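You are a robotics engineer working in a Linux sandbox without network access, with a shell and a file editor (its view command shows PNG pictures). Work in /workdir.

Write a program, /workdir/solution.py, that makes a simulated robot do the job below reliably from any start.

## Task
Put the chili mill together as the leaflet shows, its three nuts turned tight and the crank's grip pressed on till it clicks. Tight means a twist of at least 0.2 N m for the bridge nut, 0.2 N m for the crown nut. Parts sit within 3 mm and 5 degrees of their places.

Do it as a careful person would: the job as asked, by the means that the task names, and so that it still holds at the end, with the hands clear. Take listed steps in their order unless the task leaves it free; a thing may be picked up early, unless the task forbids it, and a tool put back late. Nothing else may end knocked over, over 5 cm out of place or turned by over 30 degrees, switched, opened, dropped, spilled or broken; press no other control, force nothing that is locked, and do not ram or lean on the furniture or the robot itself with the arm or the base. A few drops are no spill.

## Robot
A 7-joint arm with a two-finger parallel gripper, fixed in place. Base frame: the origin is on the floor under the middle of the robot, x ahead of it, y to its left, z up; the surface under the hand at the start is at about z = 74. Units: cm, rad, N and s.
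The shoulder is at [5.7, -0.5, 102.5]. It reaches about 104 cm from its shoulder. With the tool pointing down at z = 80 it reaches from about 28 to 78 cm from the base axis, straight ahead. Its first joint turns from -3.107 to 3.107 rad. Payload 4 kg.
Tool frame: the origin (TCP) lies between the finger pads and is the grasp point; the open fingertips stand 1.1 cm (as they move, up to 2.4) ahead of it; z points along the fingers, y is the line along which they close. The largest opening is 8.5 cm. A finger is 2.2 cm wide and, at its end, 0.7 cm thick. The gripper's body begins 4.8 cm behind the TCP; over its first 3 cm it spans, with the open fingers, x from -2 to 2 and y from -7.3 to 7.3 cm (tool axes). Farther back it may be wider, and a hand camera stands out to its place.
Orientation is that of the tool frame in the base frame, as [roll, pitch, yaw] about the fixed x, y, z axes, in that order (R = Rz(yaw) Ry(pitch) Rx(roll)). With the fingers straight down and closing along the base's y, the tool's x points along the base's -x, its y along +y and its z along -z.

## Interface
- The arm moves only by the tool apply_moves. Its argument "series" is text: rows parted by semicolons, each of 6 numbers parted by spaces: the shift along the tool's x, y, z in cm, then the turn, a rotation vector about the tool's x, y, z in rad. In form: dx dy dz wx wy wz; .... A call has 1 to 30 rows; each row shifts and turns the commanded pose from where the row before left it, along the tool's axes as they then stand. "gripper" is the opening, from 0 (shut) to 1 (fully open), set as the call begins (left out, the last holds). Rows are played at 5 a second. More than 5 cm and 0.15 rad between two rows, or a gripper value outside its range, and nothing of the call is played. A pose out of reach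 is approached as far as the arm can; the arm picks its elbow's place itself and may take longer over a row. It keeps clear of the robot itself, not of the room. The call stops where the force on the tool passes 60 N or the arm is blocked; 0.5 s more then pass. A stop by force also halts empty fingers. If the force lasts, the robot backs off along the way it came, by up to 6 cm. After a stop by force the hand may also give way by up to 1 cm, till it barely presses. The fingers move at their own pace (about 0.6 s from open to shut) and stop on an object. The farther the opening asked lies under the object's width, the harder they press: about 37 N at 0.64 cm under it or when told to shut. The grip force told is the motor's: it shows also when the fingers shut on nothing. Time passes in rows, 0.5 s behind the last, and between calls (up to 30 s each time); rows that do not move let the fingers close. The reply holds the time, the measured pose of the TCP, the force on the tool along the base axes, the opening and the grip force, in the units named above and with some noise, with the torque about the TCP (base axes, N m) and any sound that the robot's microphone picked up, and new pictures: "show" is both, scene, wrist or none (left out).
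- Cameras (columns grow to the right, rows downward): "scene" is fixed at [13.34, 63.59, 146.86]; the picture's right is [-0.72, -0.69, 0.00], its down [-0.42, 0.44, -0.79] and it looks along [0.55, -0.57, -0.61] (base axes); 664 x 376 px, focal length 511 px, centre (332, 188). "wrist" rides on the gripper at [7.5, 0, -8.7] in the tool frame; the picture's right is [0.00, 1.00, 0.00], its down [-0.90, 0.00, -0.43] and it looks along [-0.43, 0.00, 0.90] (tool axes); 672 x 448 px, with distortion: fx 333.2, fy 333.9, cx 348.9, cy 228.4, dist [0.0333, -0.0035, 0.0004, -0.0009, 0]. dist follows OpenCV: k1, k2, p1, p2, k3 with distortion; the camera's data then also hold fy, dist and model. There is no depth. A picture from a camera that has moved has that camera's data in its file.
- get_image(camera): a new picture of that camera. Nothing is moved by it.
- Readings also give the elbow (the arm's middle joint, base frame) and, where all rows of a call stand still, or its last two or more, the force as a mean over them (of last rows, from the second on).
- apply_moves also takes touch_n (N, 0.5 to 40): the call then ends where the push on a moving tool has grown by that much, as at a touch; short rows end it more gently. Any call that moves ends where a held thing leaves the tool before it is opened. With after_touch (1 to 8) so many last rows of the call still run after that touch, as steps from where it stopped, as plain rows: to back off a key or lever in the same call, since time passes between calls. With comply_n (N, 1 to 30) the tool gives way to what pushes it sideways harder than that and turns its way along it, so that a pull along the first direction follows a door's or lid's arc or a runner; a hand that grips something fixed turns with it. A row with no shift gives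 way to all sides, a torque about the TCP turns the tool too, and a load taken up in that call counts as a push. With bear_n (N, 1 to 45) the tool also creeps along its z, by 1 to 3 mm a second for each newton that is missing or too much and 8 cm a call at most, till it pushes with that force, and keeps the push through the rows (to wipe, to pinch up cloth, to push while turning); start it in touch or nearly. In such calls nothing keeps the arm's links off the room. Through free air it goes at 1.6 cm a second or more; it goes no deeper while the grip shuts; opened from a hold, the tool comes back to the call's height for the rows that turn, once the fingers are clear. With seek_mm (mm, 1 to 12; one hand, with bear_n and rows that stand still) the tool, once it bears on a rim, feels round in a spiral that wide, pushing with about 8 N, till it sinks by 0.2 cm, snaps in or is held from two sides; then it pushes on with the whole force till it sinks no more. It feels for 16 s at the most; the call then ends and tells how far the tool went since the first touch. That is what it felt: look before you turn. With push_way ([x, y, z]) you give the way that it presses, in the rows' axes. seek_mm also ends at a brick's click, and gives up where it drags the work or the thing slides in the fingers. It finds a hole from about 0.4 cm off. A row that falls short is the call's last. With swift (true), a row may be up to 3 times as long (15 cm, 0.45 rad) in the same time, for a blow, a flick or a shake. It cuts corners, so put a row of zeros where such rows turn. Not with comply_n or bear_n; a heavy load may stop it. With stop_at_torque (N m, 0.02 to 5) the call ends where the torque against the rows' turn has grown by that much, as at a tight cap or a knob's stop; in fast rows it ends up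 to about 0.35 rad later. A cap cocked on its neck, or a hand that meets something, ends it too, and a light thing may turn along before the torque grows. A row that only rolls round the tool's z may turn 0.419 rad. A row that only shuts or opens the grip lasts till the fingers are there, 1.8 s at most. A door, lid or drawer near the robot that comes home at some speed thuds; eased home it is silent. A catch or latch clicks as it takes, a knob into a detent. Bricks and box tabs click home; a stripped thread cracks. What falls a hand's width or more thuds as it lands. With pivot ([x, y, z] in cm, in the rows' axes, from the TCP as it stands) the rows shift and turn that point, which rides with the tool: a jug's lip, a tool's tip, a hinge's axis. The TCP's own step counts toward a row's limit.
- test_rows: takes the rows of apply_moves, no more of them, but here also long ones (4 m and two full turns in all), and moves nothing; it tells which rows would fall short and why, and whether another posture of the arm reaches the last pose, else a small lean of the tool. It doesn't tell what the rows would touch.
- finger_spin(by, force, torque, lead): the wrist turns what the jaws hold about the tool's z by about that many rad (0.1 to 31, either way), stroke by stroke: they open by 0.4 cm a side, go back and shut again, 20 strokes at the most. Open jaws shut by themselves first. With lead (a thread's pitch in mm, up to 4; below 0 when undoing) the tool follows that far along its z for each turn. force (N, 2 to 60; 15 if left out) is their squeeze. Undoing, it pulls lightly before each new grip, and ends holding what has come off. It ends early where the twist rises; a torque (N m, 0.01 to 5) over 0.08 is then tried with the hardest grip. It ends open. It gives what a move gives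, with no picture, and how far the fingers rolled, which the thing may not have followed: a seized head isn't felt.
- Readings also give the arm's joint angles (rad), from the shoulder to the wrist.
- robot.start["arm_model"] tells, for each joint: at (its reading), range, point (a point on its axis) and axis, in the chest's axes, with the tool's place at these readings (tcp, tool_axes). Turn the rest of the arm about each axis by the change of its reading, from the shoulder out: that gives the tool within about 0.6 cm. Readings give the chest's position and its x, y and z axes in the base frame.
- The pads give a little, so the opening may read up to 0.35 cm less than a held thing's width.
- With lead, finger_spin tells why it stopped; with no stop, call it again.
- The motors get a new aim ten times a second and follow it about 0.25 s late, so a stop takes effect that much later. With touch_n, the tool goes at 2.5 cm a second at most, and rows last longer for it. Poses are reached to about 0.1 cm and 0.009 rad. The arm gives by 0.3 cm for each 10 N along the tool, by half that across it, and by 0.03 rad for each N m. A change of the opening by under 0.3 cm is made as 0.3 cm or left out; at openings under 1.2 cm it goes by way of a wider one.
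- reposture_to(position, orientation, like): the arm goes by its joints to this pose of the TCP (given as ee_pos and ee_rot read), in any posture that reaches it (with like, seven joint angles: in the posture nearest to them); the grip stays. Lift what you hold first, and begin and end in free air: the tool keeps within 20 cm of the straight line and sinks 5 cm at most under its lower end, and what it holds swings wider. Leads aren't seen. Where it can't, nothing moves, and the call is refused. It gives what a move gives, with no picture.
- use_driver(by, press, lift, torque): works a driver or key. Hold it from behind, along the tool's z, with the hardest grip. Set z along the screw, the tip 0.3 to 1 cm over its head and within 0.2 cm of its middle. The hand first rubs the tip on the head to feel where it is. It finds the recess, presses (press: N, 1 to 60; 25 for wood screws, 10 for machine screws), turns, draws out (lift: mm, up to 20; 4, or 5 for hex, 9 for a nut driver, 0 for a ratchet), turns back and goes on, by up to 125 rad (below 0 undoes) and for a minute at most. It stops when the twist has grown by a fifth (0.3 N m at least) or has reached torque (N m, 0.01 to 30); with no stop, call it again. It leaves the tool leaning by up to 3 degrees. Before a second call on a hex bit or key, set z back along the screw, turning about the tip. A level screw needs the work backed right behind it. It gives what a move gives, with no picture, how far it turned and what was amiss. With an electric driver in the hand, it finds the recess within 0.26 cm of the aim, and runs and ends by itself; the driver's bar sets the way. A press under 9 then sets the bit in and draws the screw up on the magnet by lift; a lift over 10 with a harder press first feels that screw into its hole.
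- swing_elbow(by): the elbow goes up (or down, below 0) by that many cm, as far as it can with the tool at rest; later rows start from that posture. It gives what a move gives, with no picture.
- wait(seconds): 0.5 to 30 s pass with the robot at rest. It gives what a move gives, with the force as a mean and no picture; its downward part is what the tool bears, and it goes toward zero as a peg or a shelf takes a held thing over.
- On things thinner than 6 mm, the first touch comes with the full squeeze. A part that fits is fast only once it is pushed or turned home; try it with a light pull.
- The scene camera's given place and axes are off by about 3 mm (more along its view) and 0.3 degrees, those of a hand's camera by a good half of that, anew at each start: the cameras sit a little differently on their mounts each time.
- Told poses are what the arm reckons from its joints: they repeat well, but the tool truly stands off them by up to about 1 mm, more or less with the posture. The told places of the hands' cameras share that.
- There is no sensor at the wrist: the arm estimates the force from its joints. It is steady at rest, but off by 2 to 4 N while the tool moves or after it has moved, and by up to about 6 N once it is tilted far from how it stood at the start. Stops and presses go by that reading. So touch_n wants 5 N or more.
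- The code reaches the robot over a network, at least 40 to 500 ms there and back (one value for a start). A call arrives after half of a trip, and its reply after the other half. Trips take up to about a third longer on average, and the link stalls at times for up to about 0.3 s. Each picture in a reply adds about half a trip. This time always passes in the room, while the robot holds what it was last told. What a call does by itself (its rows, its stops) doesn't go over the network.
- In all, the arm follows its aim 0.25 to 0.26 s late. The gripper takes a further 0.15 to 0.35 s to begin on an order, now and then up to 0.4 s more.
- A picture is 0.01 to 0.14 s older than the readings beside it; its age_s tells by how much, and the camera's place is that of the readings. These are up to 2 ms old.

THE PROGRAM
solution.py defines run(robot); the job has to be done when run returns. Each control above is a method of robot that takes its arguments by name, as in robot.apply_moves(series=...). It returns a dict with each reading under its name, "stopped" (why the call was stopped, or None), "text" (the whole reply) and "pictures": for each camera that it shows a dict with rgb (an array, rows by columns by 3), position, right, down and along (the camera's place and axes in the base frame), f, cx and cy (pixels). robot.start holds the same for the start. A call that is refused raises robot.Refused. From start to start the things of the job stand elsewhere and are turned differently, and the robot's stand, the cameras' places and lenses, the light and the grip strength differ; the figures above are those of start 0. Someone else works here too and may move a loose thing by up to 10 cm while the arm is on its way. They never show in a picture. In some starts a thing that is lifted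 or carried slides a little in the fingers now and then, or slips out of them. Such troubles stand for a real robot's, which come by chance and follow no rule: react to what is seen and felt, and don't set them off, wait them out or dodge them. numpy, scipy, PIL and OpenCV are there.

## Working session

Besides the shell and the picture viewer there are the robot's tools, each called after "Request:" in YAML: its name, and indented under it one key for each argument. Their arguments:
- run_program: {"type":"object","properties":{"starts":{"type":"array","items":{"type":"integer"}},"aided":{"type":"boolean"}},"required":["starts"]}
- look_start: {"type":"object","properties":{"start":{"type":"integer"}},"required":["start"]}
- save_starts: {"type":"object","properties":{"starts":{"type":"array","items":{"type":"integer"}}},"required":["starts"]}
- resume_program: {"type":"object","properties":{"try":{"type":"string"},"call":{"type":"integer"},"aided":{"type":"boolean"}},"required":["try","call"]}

Start 0 reads:
time_s: 0.0
ee_pos: [43.03, -33.19, 109.11]
ee_rot: [-3.14, 0.0, -3.14]
ft_force: [0.0, 0.0, 0.0]
torque: [0.0, 0.0, 0.0]
width: 8.51
finger_force: 0.1
joint angles: [-0.572, 0.45, 0.279, 1.14, -0.119, 1.566, -2.313]
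elbow: [21.2, -10.52, 140.3]
chest position: [0.0, -0.01, 102.47]
chest axes: [[1.0, 0.0004, 0.0], [-0.0004, 1.0, 0.0], [0.0, 0.0, 1.0]]
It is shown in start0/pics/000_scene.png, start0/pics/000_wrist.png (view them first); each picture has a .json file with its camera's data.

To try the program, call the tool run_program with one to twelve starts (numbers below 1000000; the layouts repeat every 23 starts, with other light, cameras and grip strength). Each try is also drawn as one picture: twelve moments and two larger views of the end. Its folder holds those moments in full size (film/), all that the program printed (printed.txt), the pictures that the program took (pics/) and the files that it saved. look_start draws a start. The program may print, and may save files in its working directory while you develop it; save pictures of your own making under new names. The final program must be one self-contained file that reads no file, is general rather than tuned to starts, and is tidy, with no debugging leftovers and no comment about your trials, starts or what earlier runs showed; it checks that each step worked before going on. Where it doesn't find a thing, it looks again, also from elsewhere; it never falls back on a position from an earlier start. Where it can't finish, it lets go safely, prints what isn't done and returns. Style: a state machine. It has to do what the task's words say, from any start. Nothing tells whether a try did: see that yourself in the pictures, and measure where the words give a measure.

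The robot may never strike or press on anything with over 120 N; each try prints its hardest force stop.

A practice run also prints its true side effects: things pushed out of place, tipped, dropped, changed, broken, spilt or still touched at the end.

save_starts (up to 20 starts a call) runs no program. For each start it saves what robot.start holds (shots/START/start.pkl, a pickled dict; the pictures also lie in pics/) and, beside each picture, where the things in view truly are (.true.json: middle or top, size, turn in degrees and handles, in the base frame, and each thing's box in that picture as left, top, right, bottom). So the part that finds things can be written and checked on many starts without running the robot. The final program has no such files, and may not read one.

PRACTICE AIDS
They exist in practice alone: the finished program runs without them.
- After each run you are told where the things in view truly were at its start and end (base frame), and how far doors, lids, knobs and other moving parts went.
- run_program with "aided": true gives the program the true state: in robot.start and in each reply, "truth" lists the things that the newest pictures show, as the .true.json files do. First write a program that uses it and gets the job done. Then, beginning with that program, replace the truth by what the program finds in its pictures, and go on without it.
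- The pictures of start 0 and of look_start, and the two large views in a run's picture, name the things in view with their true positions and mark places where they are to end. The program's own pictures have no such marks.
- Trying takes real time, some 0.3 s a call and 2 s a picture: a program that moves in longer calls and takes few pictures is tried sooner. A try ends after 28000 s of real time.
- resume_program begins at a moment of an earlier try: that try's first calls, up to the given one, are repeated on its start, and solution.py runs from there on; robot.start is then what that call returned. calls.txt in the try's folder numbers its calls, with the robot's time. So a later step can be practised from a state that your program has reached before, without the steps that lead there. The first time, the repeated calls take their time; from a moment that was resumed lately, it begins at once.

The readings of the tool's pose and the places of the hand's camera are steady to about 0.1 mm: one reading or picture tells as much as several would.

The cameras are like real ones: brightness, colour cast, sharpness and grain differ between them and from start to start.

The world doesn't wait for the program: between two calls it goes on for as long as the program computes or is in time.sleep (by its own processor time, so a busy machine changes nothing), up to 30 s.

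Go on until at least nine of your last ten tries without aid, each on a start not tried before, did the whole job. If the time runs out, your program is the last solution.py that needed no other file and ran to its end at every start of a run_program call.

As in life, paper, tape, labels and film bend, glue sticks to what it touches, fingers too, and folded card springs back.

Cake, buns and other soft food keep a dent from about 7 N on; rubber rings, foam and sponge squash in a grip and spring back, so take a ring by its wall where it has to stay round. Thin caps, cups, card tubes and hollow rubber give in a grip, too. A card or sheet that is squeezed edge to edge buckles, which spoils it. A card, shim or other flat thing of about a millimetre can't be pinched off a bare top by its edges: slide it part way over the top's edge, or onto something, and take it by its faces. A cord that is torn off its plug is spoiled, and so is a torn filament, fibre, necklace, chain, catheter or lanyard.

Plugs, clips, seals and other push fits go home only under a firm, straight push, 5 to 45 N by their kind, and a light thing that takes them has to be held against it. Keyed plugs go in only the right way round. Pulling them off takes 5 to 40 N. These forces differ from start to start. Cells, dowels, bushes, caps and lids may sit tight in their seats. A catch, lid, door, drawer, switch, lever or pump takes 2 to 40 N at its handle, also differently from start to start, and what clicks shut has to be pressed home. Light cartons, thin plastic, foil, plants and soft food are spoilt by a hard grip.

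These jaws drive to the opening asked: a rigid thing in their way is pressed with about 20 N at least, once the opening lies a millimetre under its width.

```bash
cd /workdir; ls -laR . | head -50; cat start0/pics/*.json; nproc; free -g; python3 -V
```

```text
.:
total 16
drwxr-xr-x  4 agent agent 4096 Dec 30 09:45 .
drwxr-xr-x 22 root  root  4096 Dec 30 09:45 ..
drwxr-xr-x  2 agent agent 4096 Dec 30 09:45 pics
drwxr-xr-x  3 agent agent 4096 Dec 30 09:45 start0

./pics:
total 8
drwxr-xr-x 2 agent agent 4096 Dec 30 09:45 .
drwxr-xr-x 4 agent agent 4096 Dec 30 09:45 ..

./start0:
total 12
drwxr-xr-x 3 agent agent 4096 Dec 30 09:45 .
drwxr-xr-x 4 agent agent 4096 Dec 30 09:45 ..
drwxr-xr-x 2 agent agent 4096 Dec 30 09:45 pics

./start0/pics:
total 856
drwxr-xr-x 2 agent agent   4096 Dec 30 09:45 .
drwxr-xr-x 3 agent agent   4096 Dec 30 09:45 ..
-rw-r--r-- 1 agent agent    195 Jan  1  1970 000_scene.json
-rw-r--r-- 1 agent agent 410416 Jan  1  1970 000_scene.png
-rw-r--r-- 1 agent agent    274 Jan  1  1970 000_wrist.json
-rw-r--r-- 1 agent agent 442465 Jan  1  1970 000_wrist.png
{"position": [13.34, 63.59, 146.86], "right": [-0.7228, -0.691, 0.0], "down": [-0.4239, 0.4434, -0.7898], "along": [0.5457, -0.5709, -0.6134], "f": 511.0, "cx": 332.0, "cy": 188.0, "age_s": 0.07}{"position": [35.52, -33.21, 117.91], "right": [-0.0021, 1.0, -0.0009], "down": [0.9023, 0.0023, 0.4311], "along": [0.4311, 0.0002, -0.9023], "f": 333.2, "cx": 348.9, "cy": 228.4, "fy": 333.9, "dist": [0.0333, -0.0035, 0.0004, -0.0009, 0], "model": "radial", "age_s": 0.086}2
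               total        used        free      shared  buff/cache   available
Mem:               3           0           3           0           0           3
Swap:              0           0           0
Python 3.13.15
```

View /workdir/start0/pics/000_scene.png

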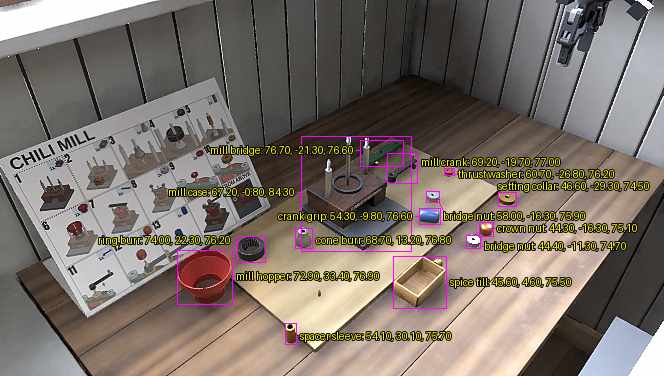

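View /workdir/start0/pics/000_wrist.png

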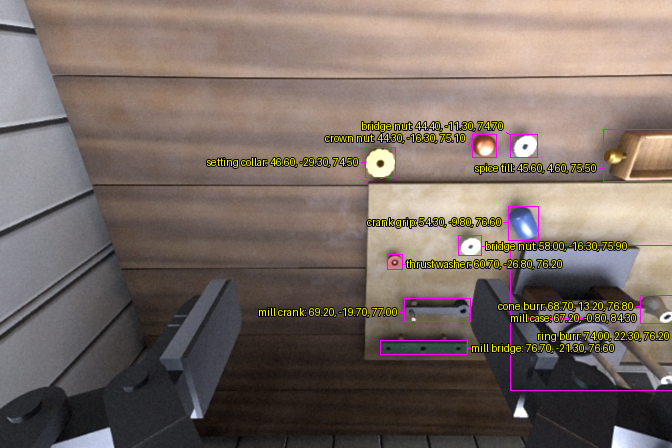

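Request:
save_starts:
  starts: [0,1,2,3,4,5,6,7,8,9,10,11,12,13,14,15,16,17,18,19]

```text
shots/0: start.pkl, pics/000_scene.true.json, pics/000_wrist.true.json
shots/1: start.pkl, pics/000_scene.true.json, pics/000_wrist.true.json
shots/2: start.pkl, pics/000_scene.true.json, pics/000_wrist.true.json
shots/3: start.pkl, pics/000_scene.true.json, pics/000_wrist.true.json
shots/4: start.pkl, pics/000_scene.true.json, pics/000_wrist.true.json
shots/5: start.pkl, pics/000_scene.true.json, pics/000_wrist.true.json
shots/6: start.pkl, pics/000_scene.true.json, pics/000_wrist.true.json
shots/7: start.pkl, pics/000_scene.true.json, pics/000_wrist.true.json
shots/8: start.pkl, pics/000_scene.true.json, pics/000_wrist.true.json
shots/9: start.pkl, pics/000_scene.true.json, pics/000_wrist.true.json
shots/10: start.pkl, pics/000_scene.true.json, pics/000_wrist.true.json
shots/11: start.pkl, pics/000_scene.true.json, pics/000_wrist.true.json
shots/12: start.pkl, pics/000_scene.true.json, pics/000_wrist.true.json
shots/13: start.pkl, pics/000_scene.true.json, pics/000_wrist.true.json
shots/14: start.pkl, pics/000_scene.true.json, pics/000_wrist.true.json
shots/15: start.pkl, pics/000_scene.true.json, pics/000_wrist.true.json
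shots/16: start.pkl, pics/000_scene.true.json, pics/000_wrist.true.json
shots/17: start.pkl, pics/000_scene.true.json, pics/000_wrist.true.json
shots/18: start.pkl, pics/000_scene.true.json, pics/000_wrist.true.json
shots/19: start.pkl, pics/000_scene.true.json, pics/000_wrist.true.json
```

Request:
look_start:
  start: 1

```text
time_s: 0.0
ee_pos: [43.76, 13.84, 105.16]
ee_rot: [-3.14, -0.002, -3.138]
ft_force: [0.0, 0.0, 0.0]
torque: [0.0, 0.0, 0.0]
width: 8.53
finger_force: 0.2
joint angles: [-0.389, 0.417, -1.084, 1.548, 0.372, 1.403, 2.421]
elbow: [21.0, -7.09, 141.2]
chest position: [0.02, 0.01, 102.48]
chest axes: [[1.0, 0.0004, 0.0], [-0.0004, 1.0, 0.0], [0.0, 0.0, 1.0]]
pictures: runs/002_start1/pics/000_scene.png, runs/002_start1/pics/000_wrist.png
```

```bash
cd /workdir; ls shots/0 shots/0/pics runs; cat shots/0/pics/000_scene.true.json; echo; cat shots/0/pics/000_wrist.true.json; python3 -c "
import pickle
s=pickle.load(open('shots/0/start.pkl','rb'))
for k,v in s.items():
    if k!='pictures': print(k,repr(v))
for k,v in s['pictures'].items(): print(k,{a:(b if a!='rgb' else b.shape) for a,b in v.items()})
"
```

```text
runs:
002_start1

shots/0:
pics
start.pkl

shots/0/pics:
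000_scene.json
000_scene.png
000_scene.true.json
000_wrist.json
000_wrist.png
000_wrist.true.json
{"time_s": 0.0, "things": [{"name": "mill case", "centre": [67.2, -0.8, 84.3], "size": [15.6, 17.9, 18.3], "yaw": -90.0, "tilt": 0, "foot_top_z": [75.2, 93.5], "box": [301, 136, 411, 251]}, {"name": "spice till", "centre": [45.6, 4.6, 75.5], "size": [5.5, 11.2, 3.1], "yaw": 1.0, "tilt": 0, "foot_top_z": [74.0, 77.1], "box": [393, 256, 446, 308]}, {"name": "cone burr", "centre": [68.7, 13.2, 76.8], "size": [3.2, 3.1, 3.2], "yaw": -90.0, "tilt": 0, "foot_top_z": [75.2, 78.4], "box": [295, 228, 312, 248]}, {"name": "ring burr", "centre": [74.0, 22.3, 76.2], "size": [5.2, 5.2, 2.0], "yaw": 62.0, "tilt": 0, "foot_top_z": [75.2, 77.2], "box": [237, 236, 265, 262]}, {"name": "spacer sleeve", "centre": [54.1, 30.1, 75.7], "size": [1.6, 1.5, 3.5], "yaw": -58.0, "tilt": 0, "foot_top_z": [74.0, 77.5], "box": [285, 323, 296, 344]}, {"name": "mill hopper", "centre": [72.9, 33.4, 76.9], "size": [9.4, 9.4, 5.8], "yaw": -98.0, "tilt": 0, "foot_top_z": [74.0, 79.8], "box": [177, 250, 232, 304]}, {"name": "mill bridge", "centre": [76.7, -21.3, 76.6], "size": [14.0, 2.2, 0.8], "yaw": -90.0, "tilt": 0, "foot_top_z": [76.2, 77.0], "box": [360, 140, 403, 166]}, {"name": "thrust washer", "centre": [60.7, -26.8, 76.2], "size": [2.2, 2.1, 0.5], "yaw": -90.0, "tilt": 0, "foot_top_z": [76.0, 76.5], "box": [444, 168, 454, 175]}, {"name": "setting collar", "centre": [46.6, -29.3, 74.5], "size": [3.8, 3.8, 1.0], "yaw": 47.0, "tilt": 0, "foot_top_z": [74.0, 75.0], "box": [498, 192, 516, 206]}, {"name": "mill crank", "centre": [69.2, -19.7, 77.0], "size": [10.1, 2.1, 3.6], "yaw": -90.0, "tilt": 0, "foot_top_z": [75.2, 78.8], "box": [387, 153, 417, 183]}, {"name": "bridge nut", "centre": [44.4, -11.3, 74.7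], "size": [2.7, 2.6, 1.5], "yaw": 30.0, "tilt": 0, "foot_top_z": [74.0, 75.5], "box": [466, 235, 480, 248]}, {"name": "bridge nut", "centre": [58.0, -16.3, 75.9], "size": [2.7, 2.6, 1.5], "yaw": 87.0, "tilt": 0, "foot_top_z": [75.2, 76.7], "box": [426, 191, 439, 202]}, {"name": "crown nut", "centre": [44.3, -16.3, 75.1], "size": [2.6, 2.6, 2.2], "yaw": 166.0, "tilt": 0, "foot_top_z": [74.0, 76.2], "box": [479, 222, 493, 236]}, {"name": "crank grip", "centre": [54.3, -9.8, 76.6], "size": [2.8, 2.8, 4.0], "yaw": -146.0, "tilt": 90, "foot_top_z": [75.2, 78.0], "box": [419, 208, 440, 224]}]}
{"time_s": 0.0, "things": [{"name": "mill case", "centre": [67.2, -0.8, 84.3], "size": [15.6, 17.9, 18.3], "yaw": -90.0, "tilt": 0, "foot_top_z": [75.2, 93.5], "box": [510, 245, 675, 390]}, {"name": "spice till", "centre": [45.6, 4.6, 75.5], "size": [5.5, 11.2, 3.1], "yaw": 1.0, "tilt": 0, "foot_top_z": [74.0, 77.1], "box": [603, 129, 699, 181]}, {"name": "cone burr", "centre": [68.7, 13.2, 76.8], "size": [3.2, 3.1, 3.2], "yaw": -90.0, "tilt": 0, "foot_top_z": [75.2, 78.4], "box": [640, 295, 675, 323]}, {"name": "ring burr", "centre": [74.0, 22.3, 76.2], "size": [5.2, 5.2, 2.0], "yaw": 62.0, "tilt": 0, "foot_top_z": [75.2, 77.2], "box": [677, 318, 699, 352]}, {"name": "spacer sleeve", "centre": [54.1, 30.1, 75.7], "size": [1.6, 1.5, 3.5], "yaw": -58.0, "tilt": 0, "foot_top_z": [74.0, 77.5]}, {"name": "mill hopper", "centre": [72.9, 33.4, 76.9], "size": [9.4, 9.4, 5.8], "yaw": -98.0, "tilt": 0, "foot_top_z": [74.0, 79.8]}, {"name": "mill bridge", "centre": [76.7, -21.3, 76.6], "size": [14.0, 2.2, 0.8], "yaw": -90.0, "tilt": 0, "foot_top_z": [76.2, 77.0], "box": [380, 340, 467, 354]}, {"name": "thrust washer", "centre": [60.7, -26.8, 76.2], "size": [2.2, 2.1, 0.5], "yaw": -90.0, "tilt": 0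, "foot_top_z": [76.0, 76.5], "box": [387, 254, 402, 269]}, {"name": "setting collar", "centre": [46.6, -29.3, 74.5], "size": [3.8, 3.8, 1.0], "yaw": 47.0, "tilt": 0, "foot_top_z": [74.0, 75.0], "box": [365, 147, 395, 177]}, {"name": "mill crank", "centre": [69.2, -19.7, 77.0], "size": [10.1, 2.1, 3.6], "yaw": -90.0, "tilt": 0, "foot_top_z": [75.2, 78.8], "box": [404, 298, 470, 321]}, {"name": "bridge nut", "centre": [44.4, -11.3, 74.7], "size": [2.7, 2.6, 1.5], "yaw": 30.0, "tilt": 0, "foot_top_z": [74.0, 75.5], "box": [510, 134, 537, 157]}, {"name": "bridge nut", "centre": [58.0, -16.3, 75.9], "size": [2.7, 2.6, 1.5], "yaw": 87.0, "tilt": 0, "foot_top_z": [75.2, 76.7], "box": [458, 235, 481, 255]}, {"name": "crown nut", "centre": [44.3, -16.3, 75.1], "size": [2.6, 2.6, 2.2], "yaw": 166.0, "tilt": 0, "foot_top_z": [74.0, 76.2], "box": [472, 134, 496, 157]}, {"name": "crank grip", "centre": [54.3, -9.8, 76.6], "size": [2.8, 2.8, 4.0], "yaw": -146.0, "tilt": 90, "foot_top_z": [75.2, 78.0], "box": [508, 206, 538, 240]}]}stopped None
text 'time_s: 0.0\nee_pos: [43.03, -33.19, 109.11]\nee_rot: [-3.14, 0.0, -3.14]\nft_force: [0.0, 0.0, 0.0]\ntorque: [0.0, 0.0, 0.0]\nwidth: 8.51\nfinger_force: 0.1\njoint angles: [-0.572, 0.45, 0.279, 1.14, -0.119, 1.566, -2.313]\nelbow: [21.2, -10.52, 140.3]\nchest position: [0.0, -0.01, 102.47]\nchest axes: [[1.0, 0.0004, 0.0], [-0.0004, 1.0, 0.0], [0.0, 0.0, 1.0]]'
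time_s 0.0
ee_pos [43.03, -33.19, 109.11]
ee_rot [-3.14, 0.0, -3.14]
ft_force [0.0, 0.0, 0.0]
torque [0.0, 0.0, 0.0]
width 8.51
finger_force 0.1
joint angles [-0.572, 0.45, 0.279, 1.14, -0.119, 1.566, -2.313]
elbow [21.2, -10.52, 140.3]
chest position [0.0, -0.01, 102.47]
chest axes [[1.0, 0.0004, 0.0], [-0.0004, 1.0, 0.0], [0.0, 0.0, 1.0]]
arm_model {'at': [-0.57317, 0.45082, 0.2789, 1.13918, -0.11921, 1.56626, -2.31343], 'range': [[-3.05433, 3.05433], [-2.19911, 2.19911], [-3.05433, 3.05433], [0.03491, 2.53073], [-3.05433, 3.05433], [-2.04204, 2.04204], [-3.05433, 3.05433]], 'point': [[6.0, 0.0, -12.84], [5.71, -0.45, 0.0], [13.06, -5.96, 18.94], [21.23, -10.5, 37.8], [35.82, -25.4, 37.64], [43.01, -33.17, 37.6], [43.02, -33.18, 20.85]], 'axis': [[0.0, 0.0, 1.0], [0.5423, 0.8402, 0.0], [-0.366, 0.2363, -0.9001], [0.7296, 0.6732, -0.12], [-0.6778, 0.7353, 0.0039], [0.7353, 0.6778, -0.0011], [0.0004, 0.0013, 1.0]], 'slides': [False, False, False, False, False, False, False], 'tcp': [43.01, -33.2, 6.65], 'tool_axes': [[-1.0, -0.0021, 0.0004], [-0.0021, 1.0, -0.0013], [-0.0004, -0.0013, -1.0]]}
scene {'position': array([ 13.34,  63.59, 146.86]), 'right': array([-0.7228, -0.691 ,  0.    ]), 'down': array([-0.4239,  0.4434, -0.7898]), 'along': array([ 0.5457, -0.5709, -0.6134]), 'f': 511.0, 'cx': 332.0, 'cy': 188.0, 'age_s': 0.07, 'rgb': (376, 664, 3)}
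wrist {'position': array([ 35.52, -33.21, 117.91]), 'right': array([-2.1e-03,  1.0e+00, -9.0e-04]), 'down': array([0.9023, 0.0023, 0.4311]), 'along': array([ 4.311e-01,  2.000e-04, -9.023e-01]), 'f': 333.2, 'cx': 348.9, 'cy': 228.4, 'fy': 333.9, 'dist': array([ 0.0333, -0.0035,  0.0004, -0.0009,  0.    ]), 'model': 'radial', 'age_s': 0.086, 'rgb': (448, 672, 3)}
```

View /workdir/runs/002_start1/pics/000_scene.png

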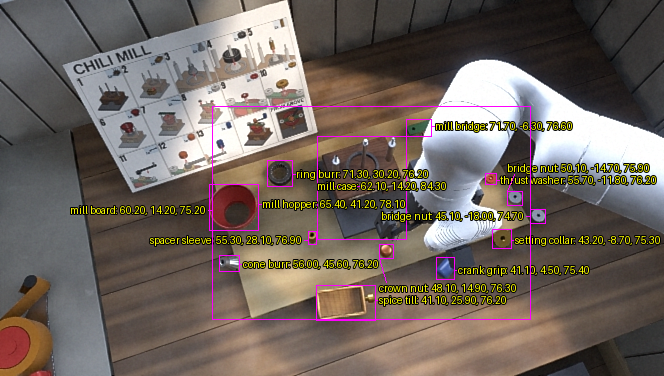

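```bash
cd /workdir; mkdir -p v; cat > sheet.py <<'E'
import sys,cv2,numpy as np
def sheet(files,out,cols,scale=1,labels=None):
    ims=[cv2.imread(f) if isinstance(f,str) else f for f in files]
    h=max(i.shape[0] for i in ims);w=max(i.shape[1] for i in ims)
    rows=(len(ims)+cols-1)//cols
    S=np.zeros((rows*h,cols*w,3),np.uint8)
    for k,i in enumerate(ims):
        i=i.copy()
        if labels: cv2.putText(i,str(labels[k]),(4,18),0,0.6,(0,255,255),2)
        S[k//cols*h:k//cols*h+i.shape[0],k%cols*w:k%cols*w+i.shape[1]]=i
    if scale!=1:S=cv2.resize(S,None,fx=scale,fy=scale,interpolation=cv2.INTER_AREA if scale<1 else cv2.INTER_CUBIC)
    cv2.imwrite(out,S)
E
python3 -c "
from sheet import *
sheet([f'shots/{i}/pics/000_scene.png' for i in range(0,9)],'v/a.png',3,1,range(0,9))
sheet([f'shots/{i}/pics/000_scene.png' for i in range(9,20)],'v/b.png',3,1,range(9,20))
"
python3 - <<'E'
import json,pickle,numpy as np
for i in range(20):
    s=pickle.load(open(f'shots/{i}/start.pkl','rb'))
    T={}
    for c in ('scene','wrist'):
        for t in json.load(open(f'shots/{i}/pics/000_{c}.true.json'))['things']:
            T[(t['name'],tuple(t['centre']))]=t
    w=s['pictures']['wrist'];sc=s['pictures']['scene']
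    print('==',i,s['ee_pos'],s['ee_rot'],s['chest position'],'scene',sc['position'],sc['f'],sc['rgb'].shape,'wrist',np.round(w['position']-s['ee_pos'],2),w['along'],w['f'],w['rgb'].shape)
    if i<8:
      for k in sorted(T): t=T[k];print('   ',t['name'],t['centre'],t['size'],t['yaw'],t['tilt'],t['foot_top_z'],{a:b for a,b in t.items() if a not in('name','centre','size','yaw','tilt','foot_top_z','box')})
E
```

```text
== 0 [43.03, -33.19, 109.11] [-3.14, 0.0, -3.14] [0.0, -0.01, 102.47] scene [ 13.34  63.59 146.86] 511.0 (376, 664, 3) wrist [-7.51 -0.02  8.8 ] [ 4.311e-01  2.000e-04 -9.023e-01] 333.2 (448, 672, 3)
    bridge nut [44.4, -11.3, 74.7] [2.7, 2.6, 1.5] 30.0 0 [74.0, 75.5] {}
    bridge nut [58.0, -16.3, 75.9] [2.7, 2.6, 1.5] 87.0 0 [75.2, 76.7] {}
    cone burr [68.7, 13.2, 76.8] [3.2, 3.1, 3.2] -90.0 0 [75.2, 78.4] {}
    crank grip [54.3, -9.8, 76.6] [2.8, 2.8, 4.0] -146.0 90 [75.2, 78.0] {}
    crown nut [44.3, -16.3, 75.1] [2.6, 2.6, 2.2] 166.0 0 [74.0, 76.2] {}
    mill bridge [76.7, -21.3, 76.6] [14.0, 2.2, 0.8] -90.0 0 [76.2, 77.0] {}
    mill case [67.2, -0.8, 84.3] [15.6, 17.9, 18.3] -90.0 0 [75.2, 93.5] {}
    mill crank [69.2, -19.7, 77.0] [10.1, 2.1, 3.6] -90.0 0 [75.2, 78.8] {}
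    mill hopper [72.9, 33.4, 76.9] [9.4, 9.4, 5.8] -98.0 0 [74.0, 79.8] {}
    ring burr [74.0, 22.3, 76.2] [5.2, 5.2, 2.0] 62.0 0 [75.2, 77.2] {}
    setting collar [46.6, -29.3, 74.5] [3.8, 3.8, 1.0] 47.0 0 [74.0, 75.0] {}
    spacer sleeve [54.1, 30.1, 75.7] [1.6, 1.5, 3.5] -58.0 0 [74.0, 77.5] {}
    spice till [45.6, 4.6, 75.5] [5.5, 11.2, 3.1] 1.0 0 [74.0, 77.1] {}
    thrust washer [60.7, -26.8, 76.2] [2.2, 2.1, 0.5] -90.0 0 [76.0, 76.5] {}
== 1 [43.76, 13.84, 105.16] [-3.14, -0.002, -3.138] [0.02, 0.01, 102.48] scene [ 25.89  33.9  177.13] 516.5 (376, 664, 3) wrist [-7.49  0.01  8.76] [ 4.282e-01  1.000e-04 -9.037e-01] 333.2 (448, 672, 3)
    bridge nut [45.1, -18.0, 74.7] [2.7, 2.6, 1.5] 1.0 0 [74.0, 75.5] {}
    bridge nut [50.1, -14.7, 75.9] [2.7, 2.6, 1.5] -135.0 0 [75.2, 76.7] {}
    cone burr [56.0, 45.6, 76.2] [3.2, 3.1, 3.2] -140.0 32 [73.7, 78.7] {}
    crank grip [41.1, 4.5, 75.4] [2.8, 2.8, 4.0] -151.0 90 [73.8, 77.0] {}
    crown nut [48.1, 14.9, 76.3] [2.6, 2.6, 2.2] 10.0 0 [75.2, 77.4] {}
    mill board [60.2, 14.2, 75.2] [60.0, 32.0, 2.4] -90.0 0 [74.0, 76.4] {}
    mill bridge [71.7, -6.3, 76.6] [14.0, 2.2, 0.8] -90.0 0 [76.2, 77.0] {}
    mill case [62.1, 14.2, 84.3] [15.6, 17.9, 18.3] -90.0 0 [75.2, 93.5] {}
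    mill crank [64.2, -4.1, 76.6] [10.1, 2.1, 3.6] -2.0 7 [74.2, 79.0] {}
    mill hopper [65.4, 41.2, 78.1] [9.4, 9.4, 5.8] 83.0 0 [75.2, 81.0] {}
    ring burr [71.3, 30.2, 76.2] [5.2, 5.2, 2.0] 40.0 0 [75.2, 77.2] {}
    setting collar [43.2, -8.7, 75.3] [3.8, 3.8, 1.0] 35.0 26 [73.7, 76.9] {}
    spacer sleeve [55.3, 28.1, 76.9] [1.6, 1.5, 3.5] 36.0 0 [75.2, 78.7] {}
    spice till [41.1, 25.9, 76.2] [5.5, 11.2, 3.1] -11.0 11 [73.9, 78.4] {}
    thrust washer [55.7, -11.8, 76.2] [2.2, 2.1, 0.5] -90.0 0 [76.0, 76.5] {}
== 2 [43.15, 15.91, 105.1] [3.142, 0.0, -3.14] [-0.02, -0.01, 102.47] scene [ 35.32 -17.2  177.69] 478.0 (376, 664, 3) wrist [-7.52 -0.04  8.75] [ 0.4313  0.0015 -0.9021] 333.2 (448, 672, 3)
    bridge nut [45.5, -30.8, 74.7] [2.7, 2.6, 1.5] -145.0 0 [74.0, 75.5] {}
    bridge nut [53.1, -10.4, 75.9] [2.7, 2.6, 1.5] 118.0 0 [75.2, 76.7] {}
    cone burr [61.3, 21.0, 76.1] [3.2, 3.1, 3.2] 29.0 25 [73.7, 78.5] {}
    crank grip [51.8, -16.9, 76.6] [2.8, 2.8, 4.0] 95.0 90 [75.2, 78.0] {}
    crown nut [45.7, -11.8, 75.1] [2.6, 2.6, 2.2] -65.0 0 [74.0, 76.2] {}
    mill bridge [76.7, -31.3, 76.6] [14.0, 2.2, 0.8] -90.0 0 [76.2, 77.0] {}
    mill case [67.2, -10.8, 84.3] [15.6, 17.9, 18.3] -90.0 0 [75.2, 93.5] {}
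    mill crank [67.5, -24.9, 76.6] [10.1, 2.1, 3.6] 58.0 7 [74.2, 79.0] {}
    mill hopper [73.7, 22.4, 77.5] [9.4, 9.4, 5.8] -173.0 12 [73.5, 81.4] {}
    ring burr [71.8, 3.9, 76.2] [5.2, 5.2, 2.0] 89.0 0 [75.2, 77.2] {}
    setting collar [51.6, -29.7, 75.7] [3.8, 3.8, 1.0] 140.0 0 [75.2, 76.2] {}
    spacer sleeve [56.5, 17.1, 76.9] [1.6, 1.5, 3.5] -173.0 0 [75.2, 78.7] {}
    spice till [48.2, 5.6, 76.5] [5.5, 11.2, 3.1] -13.0 17 [73.9, 79.2] {}
    thrust washer [60.7, -36.8, 76.2] [2.2, 2.1, 0.5] -90.0 0 [76.0, 76.5] {}
== 3 [45.97, 0.72, 111.92] [-3.142, 0.002, 3.14] [0.0, -0.0, 102.48] scene [ 16.7  -60.18 159.76] 428.8 (376, 664, 3) wrist [-7.5   0.03  8.78] [ 4.314e-01 -9.000e-04 -9.021e-01] 333.2 (448, 672, 3)
    bridge nut [39.2, -30.1, 74.7] [2.7, 2.6, 1.5] 36.0 0 [74.0, 75.5] {}
    bridge nut [42.8, -23.3, 74.7] [2.7, 2.6, 1.5] 102.0 0 [74.0, 75.5] {}
    cone burr [63.1, 4.8, 76.8] [3.2, 3.1, 3.2] -108.0 0 [75.2, 78.4] {}
    crank grip [41.5, -2.8, 75.4] [2.8, 2.8, 4.0] -70.0 90 [74.0, 76.8] {}
    crown nut [48.6, -17.8, 76.3] [2.6, 2.6, 2.2] -172.0 0 [75.2, 77.4] {}
    mill board [60.2, -10.8, 75.2] [60.0, 32.0, 2.4] -90.0 0 [74.0, 76.4] {}
    mill bridge [71.7, -31.3, 76.6] [14.0, 2.2, 0.8] -90.0 0 [76.2, 77.0] {}
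    mill case [62.8, -11.2, 84.3] [15.6, 17.9, 18.3] 6.0 0 [75.2, 93.5] {}
    mill crank [76.8, -38.3, 75.9] [10.1, 2.1, 3.6] -99.0 5 [74.0, 77.9] {}
    mill hopper [69.0, 22.6, 76.9] [9.4, 9.4, 5.8] -150.0 0 [74.0, 79.8] {}
    ring burr [71.2, 3.7, 76.2] [5.2, 5.2, 2.0] -90.0 0 [75.2, 77.2] {}
    setting collar [53.0, -47.2, 74.5] [3.8, 3.8, 1.0] -17.0 0 [74.0, 75.0] {}
    spacer sleeve [49.8, -6.1, 76.9] [1.6, 1.5, 3.5] 122.0 0 [75.2, 78.7] {}
    spice till [44.6, 8.9, 76.7] [5.5, 11.2, 3.1] -40.0 0 [75.2, 78.3] {}
    thrust washer [55.7, -36.8, 76.2] [2.2, 2.1, 0.5] -90.0 0 [76.0, 76.5] {}
== 4 [35.45, -36.18, 104.32] [3.141, 0.0, -3.14] [-0.01, -0.0, 102.47] scene [ 28.37  -4.93 182.92] 516.5 (376, 664, 3) wrist [-7.48 -0.01  8.77] [ 4.323e-01 -5.000e-04 -9.017e-01] 333.2 (448, 672, 3)
    bridge nut [45.9, -42.9, 74.7] [2.7, 2.6, 1.5] -94.0 0 [74.0, 75.5] {}
    bridge nut [53.4, -34.9, 75.9] [2.7, 2.6, 1.5] -68.0 0 [75.2, 76.7] {}
    cone burr [62.1, 18.4, 76.8] [3.2, 3.1, 3.2] -21.0 0 [75.2, 78.4] {}
    crank grip [57.1, -28.9, 76.6] [2.8, 2.8, 4.0] -168.0 90 [74.8, 78.3] {}
    crown nut [45.5, -22.5, 75.1] [2.6, 2.6, 2.2] 24.0 0 [74.0, 76.2] {}
    mill bridge [76.7, -31.3, 76.6] [14.0, 2.2, 0.8] -90.0 0 [76.2, 77.0] {}
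    mill case [60.8, -10.4, 84.3] [15.6, 17.9, 18.3] 4.0 0 [75.2, 93.5] {}
    mill crank [67.2, -26.6, 76.6] [10.1, 2.1, 3.6] -16.0 7 [74.2, 79.0] {}
    mill hopper [74.9, 7.8, 78.1] [9.4, 9.4, 5.8] -171.0 0 [75.2, 81.0] {}
    ring burr [75.0, -6.6, 76.2] [5.2, 5.2, 2.0] 92.0 0 [75.2, 77.2] {}
    setting collar [45.0, -32.1, 74.5] [3.8, 3.8, 1.0] -143.0 0 [74.0, 75.0] {}
    spacer sleeve [51.9, 15.5, 76.9] [1.6, 1.5, 3.5] -95.0 0 [75.2, 78.7] {}
    spice till [45.8, -3.9, 76.3] [5.5, 11.2, 3.1] 29.0 8 [74.0, 78.5] {}
    thrust washer [60.7, -36.8, 76.2] [2.2, 2.1, 0.5] -90.0 0 [76.0, 76.5] {}
== 5 [45.97, 14.88, 105.43] [-3.141, 0.002, -3.14] [-0.01, -0.01, 102.48] scene [ 36.21  53.55 180.09] 460.3 (376, 664, 3) wrist [-7.55  0.01  8.78] [ 0.4315  0.0032 -0.9021] 333.2 (448, 672, 3)
    bridge nut [47.1, 24.5, 75.9] [2.7, 2.6, 1.5] 166.0 0 [75.2, 76.7] {}
    bridge nut [52.9, 23.6, 75.9] [2.7, 2.6, 1.5] 18.0 0 [75.2, 76.7] {}
    cone burr [62.5, 28.5, 76.8] [3.2, 3.1, 3.2] 124.0 0 [75.2, 78.4] {}
    crank grip [37.3, -2.8, 75.4] [2.8, 2.8, 4.0] -28.0 90 [73.4, 77.3] {}
    crown nut [50.3, 7.2, 76.3] [2.6, 2.6, 2.2] 25.0 0 [75.2, 77.4] {}
    mill board [60.2, 24.2, 75.2] [60.0, 32.0, 2.4] -90.0 0 [74.0, 76.4] {}
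    mill bridge [71.7, 3.7, 76.6] [14.0, 2.2, 0.8] -90.0 0 [76.2, 77.0] {}
    mill case [74.9, 21.5, 84.1] [15.6, 17.9, 18.3] 180.0 2 [74.6, 93.6] {}
    mill crank [59.3, -9.9, 75.4] [10.1, 2.1, 3.6] 166.0 7 [73.0, 77.8] {}
    mill hopper [59.8, 38.1, 78.1] [9.4, 9.4, 5.8] -68.0 0 [75.2, 81.0] {}
    ring burr [70.9, 35.9, 76.2] [5.2, 5.2, 2.0] 98.0 0 [75.2, 77.2] {}
    setting collar [48.0, 15.8, 75.7] [3.8, 3.8, 1.0] -37.0 0 [75.2, 76.2] {}
    spacer sleeve [46.3, 52.0, 76.9] [1.6, 1.5, 3.5] 5.0 0 [75.2, 78.7] {}
    spice till [40.2, 35.2, 76.2] [5.5, 11.2, 3.1] -146.0 9 [73.8, 78.5] {}
    thrust washer [55.7, -1.8, 76.2] [2.2, 2.1, 0.5] -90.0 0 [76.0, 76.5] {}
== 6 [46.57, 2.8, 109.67] [3.14, 0.002, 3.14] [0.01, -0.01, 102.48] scene [ 20.38  67.71 150.76] 516.5 (376, 664, 3) wrist [-7.51  0.01  8.75] [ 0.4321  0.0015 -0.9018] 333.2 (448, 672, 3)
    bridge nut [46.9, 8.8, 75.9] [2.7, 2.6, 1.5] 177.0 0 [75.2, 76.7] {}
    bridge nut [49.1, -3.1, 75.9] [2.7, 2.6, 1.5] -86.0 0 [75.2, 76.7] {}
    cone burr [74.9, -2.5, 76.8] [3.2, 3.1, 3.2] -114.0 0 [75.2, 78.4] {}
    crank grip [39.1, -36.1, 75.4] [2.8, 2.8, 4.0] 30.0 90 [73.6, 77.1] {}
    crown nut [48.3, -27.5, 76.3] [2.6, 2.6, 2.2] 42.0 0 [75.2, 77.4] {}
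    mill board [60.2, -5.8, 75.2] [60.0, 32.0, 2.4] -90.0 0 [74.0, 76.4] {}
    mill bridge [71.7, -26.3, 76.6] [14.0, 2.2, 0.8] -90.0 0 [76.2, 77.0] {}
    mill case [62.2, -5.8, 84.3] [15.6, 17.9, 18.3] -90.0 0 [75.2, 93.5] {}
    mill crank [56.1, -40.1, 75.4] [10.1, 2.1, 3.6] 168.0 7 [73.0, 77.8] {}
    mill hopper [66.2, 24.1, 78.1] [9.4, 9.4, 5.8] 170.0 0 [75.2, 81.0] {}
    ring burr [56.4, 12.5, 76.2] [5.2, 5.2, 2.0] 122.0 0 [75.2, 77.2] {}
    setting collar [54.2, -17.6, 75.7] [3.8, 3.8, 1.0] 38.0 0 [75.2, 76.2] {}
    spacer sleeve [54.4, 18.4, 76.9] [1.6, 1.5, 3.5] -179.0 0 [75.2, 78.7] {}
    spice till [41.7, -10.7, 76.3] [5.5, 11.2, 3.1] -64.0 10 [73.7, 79.0] {}
    thrust washer [55.7, -31.8, 76.2] [2.2, 2.1, 0.5] -90.0 0 [76.0, 76.5] {}
== 7 [41.68, 19.29, 110.04] [-3.141, 0.002, 3.139] [-0.01, -0.0, 102.47] scene [ 34.13 -10.04 180.89] 450.3 (376, 664, 3) wrist [-7.47  0.03  8.75] [ 4.321e-01  7.000e-04 -9.018e-01] 333.2 (448, 672, 3)
    bridge nut [47.6, -7.7, 75.9] [2.7, 2.6, 1.5] 102.0 0 [75.2, 76.7] {}
    bridge nut [54.6, -35.3, 74.7] [2.7, 2.6, 1.5] -54.0 0 [74.0, 75.5] {}
    cone burr [59.5, 13.4, 76.8] [3.2, 3.1, 3.2] 140.0 0 [75.2, 78.4] {}
    crank grip [47.6, -1.4, 76.6] [2.8, 2.8, 4.0] -31.0 90 [75.2, 78.0] {}
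    crown nut [45.5, 17.8, 76.3] [2.6, 2.6, 2.2] -82.0 0 [75.2, 77.4] {}
    mill board [60.2, -0.8, 75.2] [60.0, 32.0, 2.4] -90.0 0 [74.0, 76.4] {}
    mill bridge [71.7, -21.3, 76.6] [14.0, 2.2, 0.8] -90.0 0 [76.2, 77.0] {}
    mill case [62.2, -0.8, 84.3] [15.6, 17.9, 18.3] -90.0 0 [75.2, 93.5] {}
    mill crank [65.3, -15.1, 76.6] [10.1, 2.1, 3.6] -54.0 7 [74.2, 79.0] {}
    mill hopper [66.2, 23.9, 78.1] [9.4, 9.4, 5.8] -90.0 0 [75.2, 81.0] {}
    ring burr [71.2, 13.7, 76.2] [5.2, 5.2, 2.0] -90.0 0 [75.2, 77.2] {}
    setting collar [43.8, -30.6, 75.4] [3.8, 3.8, 1.0] -49.0 32 [73.7, 77.2] {}
    spacer sleeve [41.5, 19.7, 75.7] [1.6, 1.5, 3.5] 32.0 0 [74.0, 77.5] {}
    spice till [49.0, 27.4, 76.7] [5.5, 11.2, 3.1] -108.0 0 [75.2, 78.3] {}
    thrust washer [55.7, -26.8, 76.2] [2.2, 2.1, 0.5] -90.0 0 [76.0, 76.5] {}
== 8 [-5.36, -37.25, 110.1] [3.141, 0.0, -3.142] [0.01, 0.0, 102.47] scene [ 23.15 -27.07 189.16] 516.5 (376, 664, 3) wrist [-7.49  0.02  8.79] [ 0.4312  0.0011 -0.9023] 333.2 (448, 672, 3)
== 9 [38.04, 25.81, 112.56] [3.141, 0.0, -3.14] [-0.0, 0.02, 102.48] scene [ 20.92 -68.47 140.09] 404.6 (376, 664, 3) wrist [-7.53  0.01  8.77] [ 0.4322  0.0015 -0.9018] 333.2 (448, 672, 3)
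== 10 [29.88, -40.72, 101.8] [-3.14, 0.0, -3.141] [0.0, 0.0, 102.48] scene [ 16.58  32.49 158.94] 494.4 (376, 664, 3) wrist [-7.53  0.03  8.75] [ 0.431  -0.0017 -0.9024] 333.2 (448, 672, 3)
== 11 [51.07, -14.14, 103.52] [-3.142, 0.002, -3.141] [0.0, -0.01, 102.49] scene [ 48.71  72.01 146.54] 463.5 (376, 664, 3) wrist [-7.52  0.    8.76] [ 4.318e-01  5.000e-04 -9.020e-01] 333.2 (448, 672, 3)
== 12 [42.99, -16.22, 105.66] [3.14, 0.0, 3.141] [0.01, 0.01, 102.48] scene [ 18.15 -31.46 213.63] 516.5 (376, 664, 3) wrist [-7.47 -0.05  8.77] [ 4.301e-01  9.000e-04 -9.028e-01] 333.2 (448, 672, 3)
== 13 [44.62, -30.98, 107.54] [3.142, 0.0, -3.141] [-0.01, -0.0, 102.48] scene [ 34.27  -1.05 182.01] 516.5 (376, 664, 3) wrist [-7.47 -0.03  8.77] [ 4.293e-01  5.000e-04 -9.032e-01] 333.2 (448, 672, 3)
== 14 [42.82, 16.73, 112.33] [-3.14, 0.0, -3.14] [-0.03, 0.0, 102.48] scene [ 34.88  -6.46 177.57] 439.2 (376, 664, 3) wrist [-7.49 -0.02  8.78] [ 4.296e-01 -9.000e-04 -9.031e-01] 333.2 (448, 672, 3)
== 15 [41.06, -20.79, 112.61] [3.141, 0.0, 3.142] [0.0, 0.0, 102.48] scene [ 38.88   0.49 184.23] 516.5 (376, 664, 3) wrist [-7.53  0.01  8.76] [ 4.311e-01 -4.000e-04 -9.023e-01] 333.2 (448, 672, 3)
== 16 [45.25, -8.29, 109.25] [3.142, 0.0, -3.141] [0.0, -0.0, 102.49] scene [ 24.57 -38.29 213.07] 516.5 (376, 664, 3) wrist [-7.5   0.04  8.76] [ 4.299e-01 -1.000e-04 -9.028e-01] 333.2 (448, 672, 3)
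== 17 [26.42, -38.53, 109.36] [3.142, 0.0, -3.14] [0.01, -0.01, 102.47] scene [ 28.99  77.33 141.  ] 515.2 (376, 664, 3) wrist [-7.53 -0.01  8.76] [ 0.4288  0.0014 -0.9034] 333.2 (448, 672, 3)
== 18 [48.28, 24.91, 104.41] [-3.141, 0.0, 3.141] [-0.0, -0.02, 102.47] scene [ 27.5  -15.48 182.42] 454.6 (376, 664, 3) wrist [-7.52  0.01  8.72] [ 4.310e-01  9.000e-04 -9.024e-01] 333.2 (448, 672, 3)
== 19 [45.94, -2.69, 105.36] [-3.141, 0.002, -3.14] [0.0, -0.0, 102.48] scene [ 40.99  79.21 148.5 ] 452.1 (376, 664, 3) wrist [-7.54 -0.01  8.79] [ 0.4322 -0.0013 -0.9017] 333.2 (448, 672, 3)
```

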